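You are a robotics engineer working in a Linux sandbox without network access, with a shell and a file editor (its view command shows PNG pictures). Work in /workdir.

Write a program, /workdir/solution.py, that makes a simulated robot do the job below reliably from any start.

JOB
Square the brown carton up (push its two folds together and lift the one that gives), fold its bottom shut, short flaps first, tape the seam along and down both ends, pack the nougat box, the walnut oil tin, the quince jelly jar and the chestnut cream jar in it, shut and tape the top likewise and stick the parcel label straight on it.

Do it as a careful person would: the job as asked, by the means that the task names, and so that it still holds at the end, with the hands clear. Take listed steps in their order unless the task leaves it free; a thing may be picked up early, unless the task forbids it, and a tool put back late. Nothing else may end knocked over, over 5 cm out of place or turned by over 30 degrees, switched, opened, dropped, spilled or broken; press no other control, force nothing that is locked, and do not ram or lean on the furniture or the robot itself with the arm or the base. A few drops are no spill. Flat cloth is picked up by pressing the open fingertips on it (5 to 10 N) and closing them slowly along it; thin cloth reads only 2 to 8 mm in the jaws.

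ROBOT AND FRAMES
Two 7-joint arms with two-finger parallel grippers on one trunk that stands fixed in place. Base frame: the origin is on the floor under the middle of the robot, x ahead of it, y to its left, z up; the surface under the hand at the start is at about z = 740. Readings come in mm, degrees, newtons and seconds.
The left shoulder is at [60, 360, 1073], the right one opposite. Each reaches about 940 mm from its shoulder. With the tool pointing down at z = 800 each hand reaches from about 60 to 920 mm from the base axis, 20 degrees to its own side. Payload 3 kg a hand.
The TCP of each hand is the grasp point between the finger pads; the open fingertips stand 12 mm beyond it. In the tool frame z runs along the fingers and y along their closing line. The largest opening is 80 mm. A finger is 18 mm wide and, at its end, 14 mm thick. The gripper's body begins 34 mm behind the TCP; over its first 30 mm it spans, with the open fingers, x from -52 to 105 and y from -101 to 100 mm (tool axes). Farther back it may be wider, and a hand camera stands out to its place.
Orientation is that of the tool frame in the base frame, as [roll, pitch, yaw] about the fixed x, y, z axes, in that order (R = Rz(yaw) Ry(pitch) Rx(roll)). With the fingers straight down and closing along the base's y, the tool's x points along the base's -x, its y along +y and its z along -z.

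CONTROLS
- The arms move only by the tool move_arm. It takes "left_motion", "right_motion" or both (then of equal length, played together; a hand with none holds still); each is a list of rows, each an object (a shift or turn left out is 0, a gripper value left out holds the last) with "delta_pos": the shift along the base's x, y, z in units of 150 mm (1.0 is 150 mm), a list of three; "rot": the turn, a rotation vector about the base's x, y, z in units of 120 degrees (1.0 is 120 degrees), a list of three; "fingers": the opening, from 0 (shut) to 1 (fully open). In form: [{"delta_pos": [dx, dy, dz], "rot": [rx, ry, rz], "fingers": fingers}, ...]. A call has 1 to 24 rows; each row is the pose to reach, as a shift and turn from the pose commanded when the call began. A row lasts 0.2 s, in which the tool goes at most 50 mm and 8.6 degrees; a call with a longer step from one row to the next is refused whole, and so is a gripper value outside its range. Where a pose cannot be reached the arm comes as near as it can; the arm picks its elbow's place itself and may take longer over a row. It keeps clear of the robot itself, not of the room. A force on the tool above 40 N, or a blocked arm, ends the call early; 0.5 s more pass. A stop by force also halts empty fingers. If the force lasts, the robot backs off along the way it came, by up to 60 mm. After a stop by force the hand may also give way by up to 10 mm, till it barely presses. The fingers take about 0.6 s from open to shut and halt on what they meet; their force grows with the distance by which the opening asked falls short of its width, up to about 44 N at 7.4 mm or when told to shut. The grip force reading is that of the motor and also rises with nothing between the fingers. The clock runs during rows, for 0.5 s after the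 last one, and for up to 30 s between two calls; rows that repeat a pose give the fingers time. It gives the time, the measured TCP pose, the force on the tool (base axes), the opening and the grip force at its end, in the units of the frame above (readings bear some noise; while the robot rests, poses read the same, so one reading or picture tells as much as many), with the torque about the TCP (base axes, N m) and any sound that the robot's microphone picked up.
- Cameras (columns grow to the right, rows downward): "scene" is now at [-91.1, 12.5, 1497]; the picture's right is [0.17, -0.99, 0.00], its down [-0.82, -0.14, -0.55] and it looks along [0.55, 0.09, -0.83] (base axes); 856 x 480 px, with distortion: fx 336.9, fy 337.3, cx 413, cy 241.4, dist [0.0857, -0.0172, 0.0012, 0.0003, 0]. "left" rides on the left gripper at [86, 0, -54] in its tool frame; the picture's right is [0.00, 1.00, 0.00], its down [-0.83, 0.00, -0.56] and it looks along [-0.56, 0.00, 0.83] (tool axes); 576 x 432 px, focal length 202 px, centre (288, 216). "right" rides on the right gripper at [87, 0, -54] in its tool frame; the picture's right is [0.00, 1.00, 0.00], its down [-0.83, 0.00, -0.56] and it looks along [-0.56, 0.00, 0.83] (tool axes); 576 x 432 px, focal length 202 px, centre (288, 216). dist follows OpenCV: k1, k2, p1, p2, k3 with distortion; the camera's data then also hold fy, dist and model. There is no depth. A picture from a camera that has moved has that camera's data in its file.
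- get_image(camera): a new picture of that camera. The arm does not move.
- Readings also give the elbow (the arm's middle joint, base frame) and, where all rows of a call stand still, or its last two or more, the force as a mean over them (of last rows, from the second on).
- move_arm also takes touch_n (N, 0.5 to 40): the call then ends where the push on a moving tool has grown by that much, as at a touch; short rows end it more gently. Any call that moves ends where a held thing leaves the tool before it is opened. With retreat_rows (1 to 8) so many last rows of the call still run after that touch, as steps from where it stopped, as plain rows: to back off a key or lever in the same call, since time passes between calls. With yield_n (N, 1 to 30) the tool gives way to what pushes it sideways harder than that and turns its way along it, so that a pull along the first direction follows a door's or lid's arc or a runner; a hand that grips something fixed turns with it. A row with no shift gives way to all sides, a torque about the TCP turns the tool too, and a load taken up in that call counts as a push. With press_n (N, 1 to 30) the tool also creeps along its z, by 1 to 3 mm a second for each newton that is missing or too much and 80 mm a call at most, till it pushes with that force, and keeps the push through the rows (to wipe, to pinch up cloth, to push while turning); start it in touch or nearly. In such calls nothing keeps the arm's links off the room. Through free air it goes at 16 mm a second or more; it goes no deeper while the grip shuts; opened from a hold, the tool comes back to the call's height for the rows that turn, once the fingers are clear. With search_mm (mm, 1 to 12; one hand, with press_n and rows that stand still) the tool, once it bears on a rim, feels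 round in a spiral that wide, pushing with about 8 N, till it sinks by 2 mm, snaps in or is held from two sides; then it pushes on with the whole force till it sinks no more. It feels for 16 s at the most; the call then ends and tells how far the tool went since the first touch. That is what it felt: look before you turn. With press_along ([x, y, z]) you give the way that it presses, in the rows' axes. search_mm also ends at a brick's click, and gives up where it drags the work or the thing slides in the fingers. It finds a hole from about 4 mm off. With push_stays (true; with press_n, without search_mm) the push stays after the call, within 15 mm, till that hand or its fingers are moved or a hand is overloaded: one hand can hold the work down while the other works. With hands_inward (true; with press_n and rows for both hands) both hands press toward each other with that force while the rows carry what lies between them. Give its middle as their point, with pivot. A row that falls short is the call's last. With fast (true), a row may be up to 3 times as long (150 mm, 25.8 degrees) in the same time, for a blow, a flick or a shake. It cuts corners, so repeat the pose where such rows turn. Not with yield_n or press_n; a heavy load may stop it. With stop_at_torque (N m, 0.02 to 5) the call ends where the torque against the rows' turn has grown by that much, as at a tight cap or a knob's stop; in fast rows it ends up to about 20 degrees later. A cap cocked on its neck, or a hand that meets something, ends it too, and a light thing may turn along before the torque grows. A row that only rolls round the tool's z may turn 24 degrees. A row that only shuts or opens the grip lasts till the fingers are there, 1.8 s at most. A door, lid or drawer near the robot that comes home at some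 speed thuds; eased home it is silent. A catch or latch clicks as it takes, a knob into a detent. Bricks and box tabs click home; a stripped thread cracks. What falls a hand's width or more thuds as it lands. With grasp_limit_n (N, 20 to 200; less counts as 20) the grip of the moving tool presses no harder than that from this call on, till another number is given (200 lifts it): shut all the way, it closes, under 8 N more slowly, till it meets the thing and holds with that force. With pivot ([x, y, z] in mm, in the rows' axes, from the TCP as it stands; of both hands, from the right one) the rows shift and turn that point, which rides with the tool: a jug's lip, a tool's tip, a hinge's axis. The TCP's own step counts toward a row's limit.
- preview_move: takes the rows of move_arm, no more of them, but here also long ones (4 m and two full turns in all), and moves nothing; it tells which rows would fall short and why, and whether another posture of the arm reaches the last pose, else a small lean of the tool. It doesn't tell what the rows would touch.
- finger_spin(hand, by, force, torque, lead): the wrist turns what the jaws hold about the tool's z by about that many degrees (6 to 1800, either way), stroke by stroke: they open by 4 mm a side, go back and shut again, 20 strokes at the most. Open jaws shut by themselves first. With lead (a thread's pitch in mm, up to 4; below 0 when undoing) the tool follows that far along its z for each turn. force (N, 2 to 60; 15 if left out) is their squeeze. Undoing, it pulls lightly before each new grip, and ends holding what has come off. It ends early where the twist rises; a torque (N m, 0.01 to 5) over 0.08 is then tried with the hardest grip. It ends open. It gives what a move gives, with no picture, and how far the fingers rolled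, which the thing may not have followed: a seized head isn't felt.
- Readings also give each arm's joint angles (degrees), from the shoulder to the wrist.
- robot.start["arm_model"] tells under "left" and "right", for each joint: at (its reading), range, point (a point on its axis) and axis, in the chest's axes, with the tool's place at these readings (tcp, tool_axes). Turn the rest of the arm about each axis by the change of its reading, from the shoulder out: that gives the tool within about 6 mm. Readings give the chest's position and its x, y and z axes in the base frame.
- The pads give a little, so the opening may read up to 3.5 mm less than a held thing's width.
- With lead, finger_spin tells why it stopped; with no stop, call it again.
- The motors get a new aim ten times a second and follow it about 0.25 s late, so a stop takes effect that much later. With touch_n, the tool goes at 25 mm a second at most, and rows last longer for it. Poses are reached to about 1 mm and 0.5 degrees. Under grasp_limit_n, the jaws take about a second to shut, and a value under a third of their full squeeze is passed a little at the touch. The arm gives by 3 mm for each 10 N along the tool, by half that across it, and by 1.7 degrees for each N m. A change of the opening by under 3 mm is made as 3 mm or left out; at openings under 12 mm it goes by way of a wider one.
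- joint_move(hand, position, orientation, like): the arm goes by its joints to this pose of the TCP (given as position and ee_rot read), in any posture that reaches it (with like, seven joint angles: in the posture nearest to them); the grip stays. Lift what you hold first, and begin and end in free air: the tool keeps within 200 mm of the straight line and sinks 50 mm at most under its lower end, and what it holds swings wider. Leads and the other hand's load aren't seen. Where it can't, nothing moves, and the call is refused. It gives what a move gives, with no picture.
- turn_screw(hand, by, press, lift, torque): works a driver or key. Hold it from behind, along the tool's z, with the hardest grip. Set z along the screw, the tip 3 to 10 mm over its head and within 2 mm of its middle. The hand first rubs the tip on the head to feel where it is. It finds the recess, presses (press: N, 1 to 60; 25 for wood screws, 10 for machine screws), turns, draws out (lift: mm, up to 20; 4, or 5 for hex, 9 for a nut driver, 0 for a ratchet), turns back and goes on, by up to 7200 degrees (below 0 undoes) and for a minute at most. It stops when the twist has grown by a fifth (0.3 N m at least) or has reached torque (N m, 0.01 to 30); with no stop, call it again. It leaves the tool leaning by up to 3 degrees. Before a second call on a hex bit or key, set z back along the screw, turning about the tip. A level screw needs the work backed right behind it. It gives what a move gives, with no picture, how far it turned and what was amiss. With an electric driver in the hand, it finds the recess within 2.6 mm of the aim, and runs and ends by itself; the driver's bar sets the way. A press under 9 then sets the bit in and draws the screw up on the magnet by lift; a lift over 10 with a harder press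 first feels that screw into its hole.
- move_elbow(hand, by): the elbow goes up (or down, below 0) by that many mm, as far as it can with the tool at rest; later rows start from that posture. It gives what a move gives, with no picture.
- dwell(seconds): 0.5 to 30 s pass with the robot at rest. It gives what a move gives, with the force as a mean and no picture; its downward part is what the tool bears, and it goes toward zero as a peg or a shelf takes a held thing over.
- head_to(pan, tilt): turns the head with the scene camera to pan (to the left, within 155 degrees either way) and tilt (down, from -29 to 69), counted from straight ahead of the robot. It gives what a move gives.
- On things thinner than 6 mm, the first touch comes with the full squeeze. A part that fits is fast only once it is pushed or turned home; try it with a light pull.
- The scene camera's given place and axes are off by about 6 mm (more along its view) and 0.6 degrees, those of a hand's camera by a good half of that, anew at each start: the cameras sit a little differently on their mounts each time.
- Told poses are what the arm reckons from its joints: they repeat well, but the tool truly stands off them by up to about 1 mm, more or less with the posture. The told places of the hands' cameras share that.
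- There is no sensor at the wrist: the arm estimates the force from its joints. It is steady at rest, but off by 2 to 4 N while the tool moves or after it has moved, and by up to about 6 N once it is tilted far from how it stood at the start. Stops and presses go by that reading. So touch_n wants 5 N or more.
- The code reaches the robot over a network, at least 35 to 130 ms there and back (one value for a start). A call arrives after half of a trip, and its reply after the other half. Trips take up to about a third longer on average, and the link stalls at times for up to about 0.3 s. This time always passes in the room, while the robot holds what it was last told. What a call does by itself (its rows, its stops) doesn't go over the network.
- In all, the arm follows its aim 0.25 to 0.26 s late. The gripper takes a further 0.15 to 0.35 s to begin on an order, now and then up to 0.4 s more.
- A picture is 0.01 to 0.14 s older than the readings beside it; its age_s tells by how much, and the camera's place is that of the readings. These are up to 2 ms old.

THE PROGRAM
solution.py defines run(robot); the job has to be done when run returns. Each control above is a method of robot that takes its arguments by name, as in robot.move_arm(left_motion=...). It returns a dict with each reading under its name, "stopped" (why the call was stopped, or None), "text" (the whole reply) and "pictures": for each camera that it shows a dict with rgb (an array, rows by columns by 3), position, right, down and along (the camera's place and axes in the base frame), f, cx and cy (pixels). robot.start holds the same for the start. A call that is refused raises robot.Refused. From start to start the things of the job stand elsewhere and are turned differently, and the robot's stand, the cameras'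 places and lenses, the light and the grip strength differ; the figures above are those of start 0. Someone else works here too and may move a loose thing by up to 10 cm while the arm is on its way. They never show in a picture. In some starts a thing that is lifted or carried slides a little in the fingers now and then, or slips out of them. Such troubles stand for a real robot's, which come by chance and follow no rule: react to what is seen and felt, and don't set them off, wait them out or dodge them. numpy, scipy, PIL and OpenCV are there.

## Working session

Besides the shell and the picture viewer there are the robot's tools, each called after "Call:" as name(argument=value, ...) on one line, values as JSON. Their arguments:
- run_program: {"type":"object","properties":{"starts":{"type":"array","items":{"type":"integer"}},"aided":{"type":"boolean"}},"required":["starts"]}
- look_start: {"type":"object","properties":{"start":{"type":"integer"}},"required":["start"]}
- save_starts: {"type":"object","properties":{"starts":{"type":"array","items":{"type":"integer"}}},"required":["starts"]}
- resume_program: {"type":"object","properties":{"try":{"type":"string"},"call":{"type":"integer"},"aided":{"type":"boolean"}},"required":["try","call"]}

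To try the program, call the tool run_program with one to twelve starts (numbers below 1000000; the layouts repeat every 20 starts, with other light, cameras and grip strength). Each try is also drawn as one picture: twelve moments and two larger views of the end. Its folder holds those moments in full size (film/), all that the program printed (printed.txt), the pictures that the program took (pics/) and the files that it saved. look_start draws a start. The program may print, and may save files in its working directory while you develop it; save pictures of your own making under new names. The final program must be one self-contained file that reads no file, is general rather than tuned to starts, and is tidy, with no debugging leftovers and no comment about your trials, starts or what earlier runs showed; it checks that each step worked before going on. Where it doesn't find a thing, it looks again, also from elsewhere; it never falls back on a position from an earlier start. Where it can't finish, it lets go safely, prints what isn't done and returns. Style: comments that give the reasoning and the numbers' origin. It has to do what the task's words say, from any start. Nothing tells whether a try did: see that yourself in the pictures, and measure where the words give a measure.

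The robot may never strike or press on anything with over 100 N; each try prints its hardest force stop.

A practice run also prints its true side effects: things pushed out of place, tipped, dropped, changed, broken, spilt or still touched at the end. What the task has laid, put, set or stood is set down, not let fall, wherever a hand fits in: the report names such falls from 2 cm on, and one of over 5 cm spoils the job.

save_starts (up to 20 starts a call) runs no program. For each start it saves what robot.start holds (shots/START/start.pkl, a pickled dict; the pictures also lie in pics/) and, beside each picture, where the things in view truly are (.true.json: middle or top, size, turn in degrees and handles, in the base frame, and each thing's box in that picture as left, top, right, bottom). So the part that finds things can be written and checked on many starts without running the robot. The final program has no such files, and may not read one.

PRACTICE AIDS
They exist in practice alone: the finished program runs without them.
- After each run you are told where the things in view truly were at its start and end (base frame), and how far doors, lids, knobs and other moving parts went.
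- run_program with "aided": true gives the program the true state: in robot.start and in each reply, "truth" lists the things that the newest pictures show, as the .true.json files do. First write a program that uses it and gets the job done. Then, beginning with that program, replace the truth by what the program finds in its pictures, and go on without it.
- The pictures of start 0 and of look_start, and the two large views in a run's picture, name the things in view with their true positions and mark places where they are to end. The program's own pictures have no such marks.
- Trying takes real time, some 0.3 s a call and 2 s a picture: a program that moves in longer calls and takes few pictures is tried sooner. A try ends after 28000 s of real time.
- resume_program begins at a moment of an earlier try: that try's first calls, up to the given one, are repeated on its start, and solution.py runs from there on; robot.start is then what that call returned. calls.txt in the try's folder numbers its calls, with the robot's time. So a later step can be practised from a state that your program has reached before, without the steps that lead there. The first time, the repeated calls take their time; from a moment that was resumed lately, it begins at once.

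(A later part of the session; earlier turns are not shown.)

```bash
cd /workdir && sed -n 401,760p src/d_job.py
```

```text
            for lift, stand, camera in product((30, 130), places(), (-1, 1)):
                up, down = arc((gun.foot, gun.yaw), 1, camera), arc(stand, -1, -camera)[::-1]
                for way in swings(shifted(up[-1], Z * lift), shifted(down[0], Z * lift)) * self.room_at_gun(up):
                    if rig.room([(p, np.eye(3)) for p, _ in way], drum(0, 0, 90, (-290, -200, -100, 0)), GUN,
                                [self.carton.block()]) > 0:
                        yield 'right', 60, up + way + down

        way = self.take(GUN, lambda gun: self.best(options(gun)))[2]
        self.pick = None                                    # there is no way back
        rig.move(right=way[1:12], step=12, swing=5)
        gun_note(rig, 'hanging')
        rig.move(right=way[12:-1], step=10)
        gun_note(rig, 'laid')
        self.set_gun_down(way[-1])
        gun_note(rig, 'down')

    def topple_gun(self, stands):
        """The gun that stands on edge is taken by the top of its roll and tipped over; if there is room, hub upward.

        It falls by itself from 26 degrees on. The hand leans towards the tail, away from the raised roller.
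        """
        rig, gun, carton = self.rig, self.things[GUN], [self.carton.block()]
        tail, hub, roll = -heading(gun.yaw), gun.axes[:, 2], roll_of(gun)

        def options():
            for push, back, camera in product((-hub, hub), (0, 70, 130), (tail, -tail)):
                R, by = leaning(camera, tail, 28), -push * back
                grip, edge = roll - 38 * R[:, 2], level(roll) + push * 27
                way = [(grip, R)] + [compose((edge + by + Z * 3, turn(np.cross(Z, push), a)), (grip - edge, R))
                                     for a in range(0, 43, 7)]
                way.append(shifted(way[-1], -70 * way[-1][1][:, 2]))
                fallen = KINDS[GUN].body.put(gun.foot + by + push * 80, gun.yaw)
                if (self.eyes.table.distance(np.array([fallen.centre, gun.centre + by])).max() < -80
                        and self.room_at_gun(way, 80) and rig.room([STILL], fallen.points(30), GUN, carton) > -10
                        and (not back or rig.room([shifted(STILL, by)], gun.points(30), GUN, carton) > 0)):
                    yield 'right', way

        way = self.best(options(), 5)[1]
        rig.prepare(fingers=80, but=GUN, right=way)
        rig.move(right=shifted(way[0], Z * 90))
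        rig.move(right=way[0], step=15, wary=True)
        if not 45 < rig.grip('right', 0) < 65:
            raise Trouble('the tape gun is not where it seemed to be')
        rig.move(right=way[1:-1], step=10, swing=4)
        gun_note(rig, 'tipped')
        rig.grip('right', 80)
        rig.move(right=way[-1], step=6)
        rig.rise('right')

    def drag_gun(self, stands):
        """Slides the gun out into the open, and rather towards a stand."""
        gun = self.things[GUN]

        def merit(by):
            room = self.rig.room([shifted(STILL, by)], gun.points(30), GUN, [self.carton.block()])
            inside = 50 - self.eyes.table.distance(gun.points() + by).max()
            return min(room, inside, 90) - distance(gun.foot + by, stands[0][0]) / 10

        moves = sorted((heading(a) * far for a in range(0, 360, 30) for far in (70, 140)), key=merit, reverse=True)
        self.slide_away(GUN, roll_of(gun) + Z * (54 if gun.stance > 1 else 25), moves[:12], 10)

    def drag(self, carton):
        """Two spread fingertips press the lying carton flat and take it to the station; it turns late, when clear."""
        rig, goal = self.rig, carton.but(foot=self.station - Y * HALF_SHORT, yaw=-90, skew=2)
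        self.expected = [goal, goal.but(skew=20, foot=goal.foot + Y * 5)]
        flat = level(carton.wall('front')[0]) + carton.u * HALF_SHORT
        press = [place(flat + carton.u * 150 * (cosd(a) - 1) + Z * (13 + 150 * sind(a)), leaning(-carton.v))
                 for a in np.linspace(max(carton.skew, 2), 2, 6)]
        way = [place(flat + s * (goal.foot - flat) + Z * 18, leaning(-heading(carton.yaw + 90 + s * s * (
            goal.yaw - carton.yaw)))) for s in np.linspace(0, 1, 7)]
        rig.prepare(fingers=80, right=press + way)
        rig.move(right=shifted(press[0], Z * 30))
        rig.move(right=press, step=8)
        down = rig.feel('right', -Z, 9, 18) or 18
        rig.move(right=[shifted(pose, -Z * down) for pose in way[1:]], step=10, swing=3)
        rig.slide('right', Z * 30 + Y * 3, step=5)
        rig.slide('right', Z * 40 + Y * 15, step=10)

    # --------------------------------------------------------------------------------------------- squaring up

    def square_up(self):
        """Opens the lying carton and stands it on its top flaps."""
        def go_on(carton):
            astray = distance(level(carton.wall('front')[0]), self.station) > 25 or abs(carton.yaw + 90) > 6
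            if astray and carton.skew < 8 and self.attempt < 3:
                return self.drag(carton)
            try:
                if carton.skew > 65:
                    return self.roll(carton)
                return self.prise(carton) if carton.skew < 8 else self.crank(carton)
            except Cramped:
                self.choose_station()
                return self.drag(carton)

        self.achieve('square the carton up', lambda c: not c.lying, go_on, tries=12)

    @staticmethod
    def left_stop(carton, angle, push):
        """The left fingers' side against the left fold. As the wall there rises they lean away, and then climb it."""
        lean, up = np.interp(angle, [30, 60, 85], [0, 27, 42]), np.interp(angle, [60, 85], [0, 30])
        fold = level(carton.wall('front')[0] - carton.u * HALF_LONG)
        return place(fold + carton.u * (push + up * cosd(angle)) + Z * (1 + 18 * sind(lean) + up * sind(angle)),
                     leaning(-carton.u, -carton.u, lean), EDGE)

    def prise(self, carton):
        """Pushes the folds together and lifts the right one along its arc, which leaves the carton ajar."""
        rig, u = self.rig, carton.u
        self.expected = [carton.but(skew=19, foot=carton.foot - u * 4)]
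        hinge = carton.wall('front')[0] + u * HALF_LONG

        def poses(angles, push=None):
            ways = {'left': [], 'right': []}
            for a in angles:                                # 11 mm too far is 30 N, which starts the right fold
                k = push or np.interp(a, [6, 10, 14, 20, 30, 45], [11 + self.attempt / 2, 8, 5, 3, 1, 0])
                fold = hinge + 150 * (u * cosd(a) + Z * sind(a)) + CARD * (u * sind(a) - Z * cosd(a))
                ways['left'].append(self.left_stop(carton, min(a, 52), k))
                ways['right'].append(place(fold - u * k, leaning(u, u, -3), (-9, 0, np.interp(a, [2, 6], [8.5, 6]))))
            return ways

        beside, arc = poses([2], -15), poses([2, 6, 10, 14, 20, 30, 40, 50, 58])
        rig.prepare(fingers=0, **{hand: beside[hand] + arc[hand] for hand in HANDS})
        rig.move(**{hand: shifted(beside[hand][0], Z * 40) for hand in HANDS})
        rig.move(step=12, **beside)
        rig.move(step=3, **poses([2]))
        note('  pushed', rig.force('left').round(), rig.force('right').round())
        rig.move(step=4, swing=3, **arc)
        tr(rig, 'top')
        rig.move(step=6, swing=3, **poses([50, 40, 30, 20, 12], -1))     # eased back, or it would jump
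        rig.move(step=15, left=shifted(rig.aim['left'], Z * 30 - u * 10), right=shifted(rig.aim['right'], Z * 30 + u * 20))

    def crank(self, carton):
        """Takes the raised fold between the open fingers and swings it well past upright, as it springs back."""
        rig, u = self.rig, carton.u
        front = carton.wall('front')[0]
        self.expected = [carton.but(skew=a, foot=front + u * HALF_SHORT * cosd(a)) for a in (77, 45, 13)]

        def notch(a, gap=None):
            """One finger lies outside the fold, the other so far above the upper wall (below 0 it presses)."""
            gap = np.interp(a, [72, 88, 100, 130], [1, -5.5, -5, -2.5]) if gap is None else gap
            lean = np.interp(a, [10, 30, 110, 150], [20, 25, 25, 10])
            out, up = 150 * cosd(a), 150 * sind(a)
            z = up + CARD + gap - 45 * sind(lean)
            corners = [(out + CARD * sind(a), up - CARD * cosd(a)), (out, up + CARD)]
            touches = [x - (height - z) * sind(lean) / cosd(lean) for x, height in corners if height > z]
            if a > 30 and z < corners[0][1]:
                touches.append(out + ((z - up) * cosd(a) + CARD) / sind(a))
            R = leaning(-carton.v, u, lean)
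            return place(front + u * (HALF_LONG + max(touches)) + Z * z, R, (0, 22.5 * np.sign(R[:, 1] @ u), 12))

        first = max(10, min(carton.skew - 3, 60))
        rise, over = np.r_[first, np.arange(first + 3, 92, 4), 92], [notch(a) for a in np.linspace(94, 131, 15)]
        right, left = [notch(a) for a in rise], [self.left_stop(carton, max(a, 60), -1 - 2.5 * (a > 70)) for a in rise]
        start = shifted(right[0], u * 4)
        rig.prepare(fingers=0, right=[start] + right + over, left=left[:1] + left + left[-1:] * 15)
        rig.grip('right', 45)
        rig.move(left=shifted(left[0], Z * 40 - u * 12), right=shifted(start, Z * 50))
        rig.move(left=shifted(left[0], -u * 12), right=start, step=6)
        rig.move(left=left[0], step=4)
        rig.move(left=left, right=right, step=4, swing=3)
        tr(rig, 'at 92')
        rig.slide('left', -u * 10, step=1.5)                # past upright the right finger alone pins the carton down
        tr(rig, 'free')
        rig.slide('left', Z * 60 - u * 15)
        rig.rise('left')
        rig.move(right=over, step=4)
        tr(rig, 'at 131')
        rig.move(right=[notch(a, -3.5) for a in np.linspace(129, 80, 22)], step=5)
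        rig.move(right=[notch(80, 4)] + [notch(a, 4) for a in range(78, 65, -2)], step=1.5)
        rig.slide('right', u * 20 + Z * 80, step=8)

    # -------------------------------------------------------------------------------------------------- folding

    def fold(self):
        """Shuts the upper flaps, short ones first. Left alone, they spring back to about 55 and 40 degrees."""
        def long_ones_in(c):
            return min(c.flap('front'), c.flap('back')) > 25

        self.achieve('fold the short flaps', lambda c: long_ones_in(c) or min(c.flap('left'), c.flap('right')) > 42,
                     self.fold_short)
        self.achieve('fold the long flaps', long_ones_in, self.fold_long)

    def fold_short(self, carton):
        """The fingertips press on a flap's free edge and take it along its arc, past level."""
        rig, R = self.rig, leaning(-carton.v, carton.v, 20)
        self.expected = [carton.but(skew=90, flaps=np.where([0, 1, 0, 1], 56, carton.flaps))]
        arcs = [[place(carton.on_flap(side, a, 76) - 3 * carton.wall(side)[2], R, EDGE)
                 for a in np.linspace(carton.flap(side), 110, 23)] for side in ('right', 'left') if carton.flap(side) < 48]
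        high = carton.middle[2] + 210
        rig.park('left')
        rig.prepare(fingers=0, right=sum(arcs, []))
        for arc in arcs:
            rig.move(right=[at_height(arc[0], high), shifted(arc[0], Z * 20)])
            rig.move(right=shifted(arc[0], Z * 6), step=5)
            down = (rig.feel('right', -Z, 5, 13) or 9) - 6
            note('  edge', down)
            arc = [shifted(pose, -Z * down * max(0, 1 - k / 8)) for k, pose in enumerate(arc)]
            rig.move(right=arc[1:], step=4)
            rig.move(right=arc[:9:-1] + [at_height(arc[10], high)], step=12)
            tr(rig, 'short')

    def fold_long(self, carton):
        """The open right hand holds both short flaps down till the front flap covers them; then the back one."""
        rig, u, v = self.rig, carton.u, carton.v
        self.expected = [carton.but(flaps=[42, 86, 42, 86])]
        R = leaning(-v, v, 20)
        rolled = turn(v, -14) @ R                           # one short flap after the other, so that they don't meet

        def on_left_flap(angle):
            return place(carton.on_flap('left', angle, 76, 0) + Z * CARD * sind(angle) + v * 2 - u * 9, rolled,
                         (-9, 54 * np.sign(rolled[:, 1] @ -u), 12))

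        def sweep(side, end, aside):
            """Fingers that lean out over a corner wedge the flap's edge inward, then press it down."""
            out = carton.wall(side)[2]
            R = leaning(unit(out + u * end), unit(out + u * end), 33)
            spot = tip(R, 0, -out - 2 * Z)
            way = [place(carton.on_flap(side, a, 74) + u * end * 88, R, spot * (0, 1, 1))
                   for a in np.linspace(min(carton.flap(side), 30) - 5, 45, 8)]
            way += [place(carton.on_flap(side, a, np.interp(a, [55, 90], [67, 60])) + u * end * 88, R, spot)
                    for a in (55, 65, 75, 85, 90)]
            return [shifted(way[0], u * end * aside + Z * 60), shifted(way[0], Z * 20 + out * 10)] + way + [
                shifted(way[-1], -Z * 2)]

        hold = [on_left_flap(a) for a in (54, 62, 70)] + [place(carton.middle + v * 2 + Z * 50.5, R, EDGE)]
        front, back = sweep('front', -1, 200), sweep('back', 1, 50)
        rig.park('left')
        rig.prepare(fingers=80, right=hold)
        rig.move(right=shifted(hold[0], Z * 25))
        rig.move(right=hold, step=5, swing=3)
        tr(rig, 'held')
        rig.prepare(fingers=0, left=front[:11])
        rig.move(left=front[:2])
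        rig.move(left=front[2:11], step=5)
        rig.slide('right', Z * 100 + v * 30, step=15)
        rig.move(left=front[11:], step=4)
        rig.slide('right', u * 150 + Z * 50)
        rig.prepare(fingers=0, right=back)
        rig.move(right=back[:2])
        rig.move(right=back[2:], step=5)
        tr(rig, 'shut')
        rig.move(left=front[:8:-1], right=back[:8:-1], step=8)
        rig.move(left=[shifted(front[9], Z * 40), front[0]], right=[shifted(back[9], Z * 40), back[0]])

    # --------------------------------------------------------------------------------------------------- taping

    def shift(self, carton, foot, yaw):
        """One stroke that turns the standing carton between the open hands towards a yaw.

        Before and after, they push it towards a place, across the walls that they touch. The left hand is at ease
        on walls that face between 70 and 160 degrees, so a half turn takes three strokes.
        """
        rig, wanted = self.rig, yaw - carton.yaw
        facing = [(wrap(carton.yaw + 90 * k), half) for k, half in enumerate((113.5, 78.5) * 2)]
        by, normal, half = max(((np.clip(a + wanted, 70, 160) - a, a, half) for a, half in facing if 62 < a < 168),
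                               key=lambda stroke: stroke[0] * np.sign(wanted))
        normals = np.array([heading(normal), heading(normal + by)])
        before, after = normals * np.linalg.solve(normals @ normals.T + 0.02 * np.eye(2),
                                                  normals @ (foot - carton.foot))[:, None]
        turns = round((carton.yaw + by + 60) / 180)         # the walls are named anew as the back comes to the front
        self.expected = [carton.but(foot=carton.foot + before + after, yaw=carton.yaw + by - 180 * turns,
                                    flaps=np.roll(carton.flaps, 2 * turns))]
        note('  stroke', carton.foot, carton.yaw, by, normal)

        def stroke(start, camera):
            def at(share, gap, moved):
                out = heading(start + by * share)
                R = leaning(out * camera, out, 10)
                return place(carton.top - Z * 32 + moved + out * (half + gap), R, tip(R, 0, -out))

            return ([at(0, 20, Z * 80), at(0, 20, 0), at(0, -1.5, 0)] + [at(s, -1.5, before) for s in np.linspace(0, 1, 7)]
                    + [at(1, gap, before + after + Z * up) for gap, up in ((-1.5, 0), (14, 0), (14, 80))])

        # Once the top is shut, the right hand's camera may also stand in over it.
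        options = [{'left': stroke(normal, 1), 'right': stroke(normal + 180, camera)}
                   for camera in ((-1, 1) if carton.shut_above else (1,))]
        ways, = self.best((ways,) for ways in options if rig.room(ways['right'], hand_points(80)) > 3)
        rig.prepare(fingers=80, **ways)
        for first, last, step in ((0, 1, 45), (1, 2, 12), (2, 3, 4), (3, 4, 10), (4, 7, 10), (7, 10, 10), (10, 11, 10), (11, 13, 20)):
            rig.move(step=step, swing=4, **{hand: poses[first:last] for hand, poses in ways.items()})
            tr(rig, 'shift %d' % last)

    @staticmethod
    def roller_at(carton, grip, out, up, tilt=35):
        """The hand that holds the roller so far right of the seam's middle and above it, the gun tilted back."""
        axes = turn(carton.v, tilt) @ np.column_stack([-Z, carton.u, -carton.v])
        return compose(place(carton.top + carton.u * out + Z * up, axes, ROLLER), grip)

    def taping_ways(self, carton, stand):
        """Ways from a grip on the gun to the carton's end, as low as things allow, and on along the strip."""
        pick, load = on_gun(stand, WORK_GRIP), load_points(KINDS[GUN].body, WORK_GRIP)
        strip = [self.roller_at(carton, WORK_GRIP, *spot) for spot in (
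            (190, 0), (150, -TAB), (126, -TAB), (126, 12), (110, 12, 15), (-25, 12, 15), (-5, 112, 25), (180, 70), (190, 0))]
        for lift in (40, 120, 250) * int(self.rig.room(strip, load, GUN) > 0):
            for lead in swings(shifted(pick, Z * lift), strip[0]):
                if self.rig.room(lead, load, GUN, [carton.block(), TABLE_TOP]) > 5:
                    yield 'right', 60, [pick] + lead + strip[1:] + lead[1::-1] + [pick]

    def tape(self):
        """Two strips that overlap in the middle; each runs up an end wall and along the seam."""
        # The right arm, so near its own shoulder, needs the seam turned a little to the left.
        also = [self.gun_home] if self.carton.shut_below else []
        x = self.carton.foot[0]
        foot = self.free_place(vec(x, np.interp(x, [380, 460], [-100, -170])), CIRCLE, FOOTING * 0.9, also=also)
        foot = self.carton.foot if foot is None else foot
        self.rig.park('left')
        _, yaw, self.gun_stand, _ = self.best(
            ('right', yaw, stand, way) for stand in chain([self.gun_stand], self.gun_stands()) for yaw in (-60, -50, -70, -40)
            for _, _, way in self.taping_ways(self.carton.but(foot=(x, foot[1]), yaw=yaw), stand))
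        note('tape at', foot, yaw, self.gun_stand)
        if not self.gun_at(self.gun_stand, 50):
            self.move_gun([self.gun_stand])

        def go_on(carton):
            eyes, top, u, v = self.eyes, carton.top, carton.u, carton.v
            if strips and not eyes.taped(eyes.views, top - u * 45, top - u * 105, v):
                return self.shift(carton, foot, yaw - 180)
            if abs(carton.yaw - yaw) > 6:
                return self.shift(carton, foot, yaw)
            self.lay_strip(carton)
            edge = top + u * (HALF_LONG + CARD)
            near, far = eyes.glance('right', edge + u * 60 + Z * 95, u), eyes.overview(carton.foot)
            beside = near + [view for view in far if view.name == 'right']            # only these see the end wall
            if eyes.taped(near + far, top, edge - u * 8, v) and eyes.taped(beside, edge - Z * 8, edge - Z * 42, v):
                strips.append(carton)
                self.carton = carton.but(shut_above=True)

        strips = []
        self.achieve('tape the seam', lambda c: len(strips) == 2, go_on, tries=11)

    def hold_shut(self, carton):
        """The open left hand presses both long flaps down at the left end, one after the other."""
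        rig, u, v = self.rig, carton.u, carton.v
        R, spot = leaning(u, -u, 25), carton.top - u * 80
        rolled = turn(u, 14) @ R
        way = [place(spot + v * (78 - 76 * sind(a) + CARD * cosd(a)) + Z * (76 * cosd(a) + up), rolled,
                     (-9, 40 * np.sign(rolled[:, 1] @ v), 12)) for a, up in ((28, 21), (28, -16), (46, -12))]
        way += [place(spot + Z * 25, R, EDGE), place(spot, R, EDGE)]
        rig.prepare(fingers=80, left=way)
        rig.move(left=way[0])
        rig.move(left=way[1:], step=5, swing=3)
        rig.slide('left', -Z * 7, step=2)                   # the arm gives: this is about 12 N
        tr(rig, 'hold')

    def lay_strip(self, carton):
        rig, u = self.rig, carton.u
        if GUN in self.eyes.lost:
            raise Cramped('the tape gun is not at hand')
        self.expected = [carton.but(shut_above=True)]
        rig.park('right')
        self.hold_shut(carton)

        def look():
            """The gun may slide or swing in the fingers; it is steered by where it is now."""
            nonlocal grip
            grip = slipped(grip, self.eyes.gun_in_hand(grip) - lying)
            self.pick = compose(compose(way[0], inverse(WORK_GRIP)), grip)
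            gun_truth(rig, grip)

        def at(*spot):
            return self.roller_at(carton, grip, *spot)
```

```bash
cd /workdir && sed -n 761,1040p src/d_job.py
```

```text
        with self.gun_mishaps():
            way = self.take(GUN, lambda gun: self.best(self.taping_ways(carton, (gun.foot, gun.yaw))))[2]
            grip, lying = WORK_GRIP, self.eyes.gun_in_hand(WORK_GRIP)
            rig.move(right=way[1], step=8)
            rig.move(right=way[2:4], step=20, swing=6)
            look()
            # Tape is laid wherever the roller presses with 4 N or more, so both faces are found by touch.
            rig.move(right=at(150, -TAB), step=20)
            rig.move(right=at(132, -TAB), step=5)
            wall = 132 - (rig.feel('right', -u, 5, 17) or 13) - 1
            note('  wall', wall)
            rig.move(right=at(wall, -4), step=4)
            rig.move(right=[at(132, -2), at(130, 20), at(108, 20, 15)], step=6)
            look()
            rig.move(right=at(108, 20, 15), step=6)
            top = 20 - (rig.feel('right', -Z, 6, 17) or 13)
            note('  top', top)
            rig.move(right=at(-25, top, 15), step=5)
            rig.move(right=at(-5, 112, 25), step=15)        # the tape parts as the gun is lifted
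            look()
            rig.move(right=way[-5:-1], step=20, swing=6)
            self.set_gun_down(self.pick)
            self.pick = None
            rig.slide('left', Z * 25, step=8)
            rig.rise('left')

    # --------------------------------------------------------------------------------------------- turning over

    def turn_over(self):
        def go_on(carton):
            if not carton.lying and (abs(carton.yaw + 90) > 8 or abs(carton.foot[1] - self.station[1]) > 15):
                self.shift(carton, self.station, -90)
            else:
                self.roll(carton)

        self.choose_station()
        self.achieve('turn the carton over', lambda c: c.shut_below and not c.lying, go_on, tries=7)

    @staticmethod
    def rolling_way(carton, after, hand, ahead):
        """A finger's back presses on an end wall; at 48 degrees the hand's body clears the carton.

        It presses off the middle, to keep the hand off the table. The carton that is still open leans to the right,
        so it is taken near the top, and higher on the right: the squeeze then holds it square.
        """
        u, side = carton.u, 1 if hand == 'right' else -1
        leans = carton.lying and not carton.shut_below
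        up = 42 if leans else 25 * carton.lying
        contact = Z * (up + 3 * side * leans) - carton.v * 34
        square = carton.but(skew=90, foot=carton.foot + u * up * cosd(carton.skew) * leans)
        sag = Z * (HALF_SHORT + up) * (1 - sind(carton.skew)) * leans
        was, will = square.middle[2] - TABLE, after.middle[2] - TABLE + 2 * carton.lying

        def at(angle, squeeze, lift):
            R = turn(u, ahead - angle) @ leaning(-carton.v, u * side, 48)
            middle = square.foot + (after.foot - square.foot) * angle / 90 + Z * (
                was * cosd(angle) + will * sind(angle) + lift)
            return place(middle + turn(u, -angle) @ contact + u * side * (113.5 - squeeze), R, tip(R, 80, -u * side))

        return ([shifted(at(0, gap, 0), -sag) for gap in (-25, -3)] + [at(0, 5, 0)]
                + [at(a, 5, 5) for a in range(0, 91, 10)] + [at(90, 5, 0), at(90, -20, 0)])

    def roll(self, carton):
        """Squeezes the end walls between both hands and rolls the top away by a quarter turn, on to the station."""
        rig = self.rig
        after = carton.but(foot=self.station, lying=not carton.lying, shut_below=carton.shut_below or not carton.lying,
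                           shut_above=False, flaps=[0] * 4)
        self.expected = [after]
        ways = {}
        for hand, aheads in (('left', (45, 35, 25, 55)), ('right', (30, 20, 40, 50))):
            options = [(hand, ahead, self.rolling_way(carton, after, hand, ahead)) for ahead in aheads]
            ways[hand] = self.best((option for option in options if rig.room(option[2], hand_points(80)) > 3), 6)[2]
        rig.prepare(fingers=80, **ways)
        for first, last, step in ((0, 1, 45), (1, 2, 8), (2, 4, 2), (4, 13, 12), (13, 14, 3), (14, 15, 6)):
            rig.move(step=step, swing=5, **{hand: poses[first:last] for hand, poses in ways.items()})
            tr(rig, 'roll %d' % last)

    # -------------------------------------------------------------------------------------------------- packing

    def set_long_flaps(self, low, high, outward):
        """Brings the long flaps between two angles. They spring back by 20 degrees, or by half of a wide bend."""
        def wrong(carton):
            return [side for side in ('back', 'front') if not low < carton.flap(side) < high]

        def plan(carton, sides, hand, lean):
            """The other hand's hold on a short flap, and this hand's ways along the long ones."""
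            end, ways = carton.u * (1 if hand == 'right' else -1), []
            for side in sides:
                out, angle = carton.wall(side)[2], carton.flap(side)
                R = turn(carton.u, 12 * (side == 'back')) @ leaning(end, end, 15)         # away from the leaflet
                if angle >= high:                           # the fingertips push on its inner face
                    way = [place(carton.on_flap(side, a, 64, 0) + end * 50 + Z * 2, R, tip(R, 0, out - Z))
                           for a in np.linspace(angle + 16, outward, 12)]
                else:                                       # the fingers' back pushes on its free edge
                    way = [place(carton.on_flap(side, a) + end * 50 - Z * 14, R, tip(R, 0, -out - Z))
                           for a in np.linspace(angle, 8, 8)]
                    way.insert(0, shifted(way[0], out * 14))
                ways.append([at_height(way[0], 955)] + way)                      # just over the flaps
            hinge, R = carton.middle - end * 111.7 + Z * 47, leaning(-carton.v, -carton.v, lean)
            tilt = turn(np.cross(end, Z), 15 + 4 * self.attempt)          # outward, to keep the wrists apart
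            hold = [(hinge + Z * 66, R), (hinge + tilt @ Z * 66, tilt @ R)]
            whole = [shifted(ways[0][0], end * 170)] * 2 + sum(ways, [])
            return hand, hold, ways, {hand: whole, HANDS[hand == 'left']: hold + hold[1:] * (len(whole) - 2)}

        def bend(carton):
            rig = self.rig
            rig.park(*HANDS)
            plans = [plan(carton, wrong(carton)[:count], hand, lean) for count in range(len(wrong(carton)), 0, -1)
                     for hand, lean in (('right', 20), ('left', 0), ('right', 0), ('left', -15))]
            hand, hold, ways, both = self.best((p for p in plans if rig.room(p[-1][p[0]], hand_points(0)) > 3), 9)
            holder, aside = HANDS[hand == 'left'], both[hand][0]
            bent = np.isin(SIDES, wrong(carton)[:len(ways)])
            self.expected = [carton.but(flaps=np.where(bent, outward / 2 + 1, carton.flaps))]
            rig.prepare(fingers=0, **both)
            rig.grip(holder, 30)
            rig.move(**{holder: shifted(hold[0], Z * 40)})
            rig.move(step=10, **{holder: hold[0]})
            rig.grip(holder, 0)
            down = Z * (rig.feel(holder, -Z, 13, 12, stride=2) or 12)     # pressed down, the carton stays in place
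            rig.move(swing=3, **{holder: shifted(hold[1], -down)})
            rig.move(**{hand: aside})
            for way in ways:
                rig.move(**{hand: way[0]})
                rig.move(step=15, **{hand: way[1]})
                rig.move(step=8, **{hand: way[2:]})
                tr(rig, 'bent')
                rig.move(step=15, **{hand: way[-2::-1]})
            rig.move(**{hand: aside})
            rig.move(step=2, swing=3, **{holder: [shifted(hold[0], -down), hold[0]]})
            rig.grip(holder, 30)

        self.achieve('bend the long flaps', lambda c: not wrong(c), bend, tries=5)

    def pack(self):
        self.set_long_flaps(-90, -35, outward=-95)          # spread, so that the hand's body gets down to the rim
        for name in GOODS:
            self.achieve(f'pack the {name}', lambda c: name in self.packed, lambda c: self.stow(c, name), tries=6)
        self.set_long_flaps(-32, 1, outward=-30)            # long flaps that lean in would jam the short ones

    def stowing_ways(self, name, thing):
        """Ways (hand, opening, poses) from a grip on a good to its place; it enters nearer the carton's middle."""
        carton, packing = self.carton, PACKING[name]
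        axes = turn(Z, carton.yaw)
        camera = axes @ packing.camera
        for far_round, hand, (opening, grip) in product((0, 1), HANDS, self.grips(name, thing, packing, camera)[:6]):
            end = (carton.foot + axes @ packing.slot + camera * packing.offset + Z * (grip[0][2] - TABLE),
                   leaning(camera, -camera, packing.lean))
            entry = shifted(end, -axes @ unit(level(packing.slot, 0)) * (2 if name == TIN else 7))
            way = swings(at_height(grip, 1000), at_height(entry, 1000))[far_round]
            if self.rig.room(way, hand_points(opening)) > 10:
                yield hand, opening, [grip] + way + [shifted(entry, Z * 110), shifted(entry, Z * 20), end]

    def stow(self, carton, name):
        """Packs a good; if it is hemmed in or too far off for that, it first comes nearer."""
        for good in GOODS:
            if good not in self.packed:
                self.eyes.find(good, self.eyes.views)
        self.rig.park(*HANDS)
        try:
            self.carry(name, lambda thing: self.best(self.stowing_ways(name, thing), least=4 * (self.attempt < 2)))
        except Cramped:
            return self.set_aside(name, carton.foot - carton.u * 280, carton.block().points(25))
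        self.packed.add(name)
        del self.things[name]
        good_truth(self.rig, carton, name)

    # ------------------------------------------------------------------------------------------------ labelling

    def label(self):
        rig, eyes = self.rig, self.eyes

        def labelled(carton):
            shape = {'paper': [box((-45, 45), (-30, 30), carton.top[2] - TABLE + vec(0, 0.5))]}
            foot, yaw, score = search(eyes.views, shape, carton.foot, 90, carton.yaw + np.arange(-30, 31, 3))
            note('  label', turn(Z, -carton.yaw) @ (foot - carton.foot), yaw - carton.yaw, round(score, 2))
            return score > 0.4

        def go_on(carton):
            feeder = self.things[FEEDER]
            drawn = bool(pinch) and search(eyes.views, {'paper': [LABEL]}, feeder.foot, 10, [feeder.yaw])[2] < 0.4
            rig.park('right')
            if not drawn:                                   # else it still clings to the finger
                feeder = eyes.find(FEEDER, eyes.glance('left', level(feeder.foot - X * 70, 940), -X) or eyes.views)
            try:
                pinches = [pinch] if drawn else product((0, -25, -38, 25), (1, -1))
                pinch[:], middle, ways = self.best(self.labelling_ways(carton, feeder, pinches), 8,
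                                                   least=6 if self.attempt < 2 else 0)
            except Cramped:                                 # the carton stands too near the feeder
                foot = self.free_place(carton.foot - Y * 110, CIRCLE, FOOTING * 0.9)
                return self.shift(carton, carton.foot if foot is None else foot, -85)
            note('  option', pinch)
            rig.grip('left', 0 if drawn else 50)
            rig.grip('right', 14)
            rig.prepare(but=FEEDER, **ways)
            if not drawn:
                self.draw_label(ways['left'])
            return self.lay_label(carton, middle, ways)

        pinch = []
        self.achieve('stick the label on', labelled, go_on, tries=7)

    @staticmethod
    def dabbing(carton, point):
        """The right fingertips on a point of the carton's top, with the wrist out of the left hand's way."""
        return place(point, leaning(carton.u, carton.u, 29), (9, 0, 12))

    def labelling_ways(self, carton, feeder, pinches):
        """Both hands' ways from the feeder to the middle of a long flap, where the leaflet shows the label.

        A pinch says how far askew the left hand comes in the label's plane, and on which side its camera is.
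        """
        def holding(point, forward, slope):
            R = frame(forward * cosd(slope) - Z * sind(slope), np.cross(forward, Z) * camera)
            return place(point, R @ turn(Y, askew * camera))

        u, into = carton.u, heading(feeder.yaw + 90)
        for (askew, camera), side in product(pinches, (-37, 37)):
            end = feeder.foot + into * (LABEL_END + 16 - abs(askew) / 15) + Z * (LABEL_HEIGHT + 6)
            middle = carton.top + carton.v * side
            draw = [holding(end + into * along + Z * up, into, 35)
                    for along, up in ((-50, 10), (0, 0), (-90, 36), (-90, 150))]
            lay = [holding(middle + u * (along - abs(askew) / 4) + Z * up, u, 48) for along, up in (
                (-8, 120), (-8, 66), (-8, 52), (-12, 46), (-16, 40), (-43, 40), (-63, 45), (-125, 80), (-125, 160))]
            right = [self.dabbing(carton, middle + by) for by in [u * 150 + Z * 100] * 9 + [u * 33] * 5 + [u * -36]]
            if (self.rig.room([shifted(draw[0], Z * 200)] + draw, hand_points(50), FEEDER, [carton.block()]) > 6
                    and self.rig.room(lay, hand_points(16)) > 3):
                yield (askew, camera), middle, {'left': draw + lay + draw[-1:] * 2, 'right': right}

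    def draw_label(self, way):
        """The left hand pinches the label's free end and draws it off the feeder."""
        rig = self.rig
        rig.move(left=way[0])
        rig.move(left=way[1], step=8, wary=True)
        rig.grip('left', 0)
        label_truth(rig, 'pinched')
        rig.move(left=way[2], step=5)

    def lay_label(self, carton, middle, ways):
        """The left hand lets the label's far end down on the carton, and the right one presses it on from there."""
        rig, way = self.rig, ways['left']

        def dab(along):
            rig.move(right=self.dabbing(carton, middle + carton.u * along + Z * 20))
            rig.slide('right', -Z * 16, step=6)
            rig.feel('right', -Z, 8, 12)

        rig.move(left=way[3:5], right=ways['right'][3:5], step=22)
        label_truth(rig, 'drawn')
        rig.move(left=way[5], step=12)
        rig.move(left=way[6:9], step=4)
        label_truth(rig, 'laid')
        dab(33)                                             # now that it sticks there, it peels off the lower finger
        rig.grip('left', 16)
        rig.move(left=way[9:11], step=4)
        rig.move(left=way[11:13], step=15)
        rig.move(left=way[13])
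        for along in (12, -12, -36):
            rig.slide('right', Z * 20, step=10)
            dab(along)
        rig.slide('right', Z * 40, step=10)
        label_truth(rig, 'dabbed')

    def tidy_up(self):
        """Lets go of everything, returns the gun to where it lay, and clears the hands."""
        self.back_off()
        try:
            if self.gun_home:
                self.move_gun([(self.gun_home.foot, self.gun_home.yaw)])
        except Trouble as trouble:
            print(f'Not done: put the tape gun back ({trouble}).')
        self.back_off()

    def steps(self):
        return [('find everything and make room', self.survey), ('square the carton up', self.square_up),
                ('fold the bottom', self.fold), ('tape the bottom', self.tape), ('turn the carton over', self.turn_over),
                ('pack the goods', self.pack), ('fold the top', self.fold), ('tape the top', self.tape),
                ('stick the label on', self.label)]
```

```bash
cd /workdir && dev/final && grep -n "note\|versus\|KNOWN\|tr(" solution.py | head
```

```text
2016 lines; long: [363, 773, 1140, 1181, 1249, 1516, 1571, 1649, 1657, 1670, 1685, 2000]
299:            self.reply = getattr(self.robot, control)(**arguments)
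301:            raise Cramped(str(why)) from why
716:        return Carton(**{**{name: getattr(self, name) for name in names}, **changes})
```

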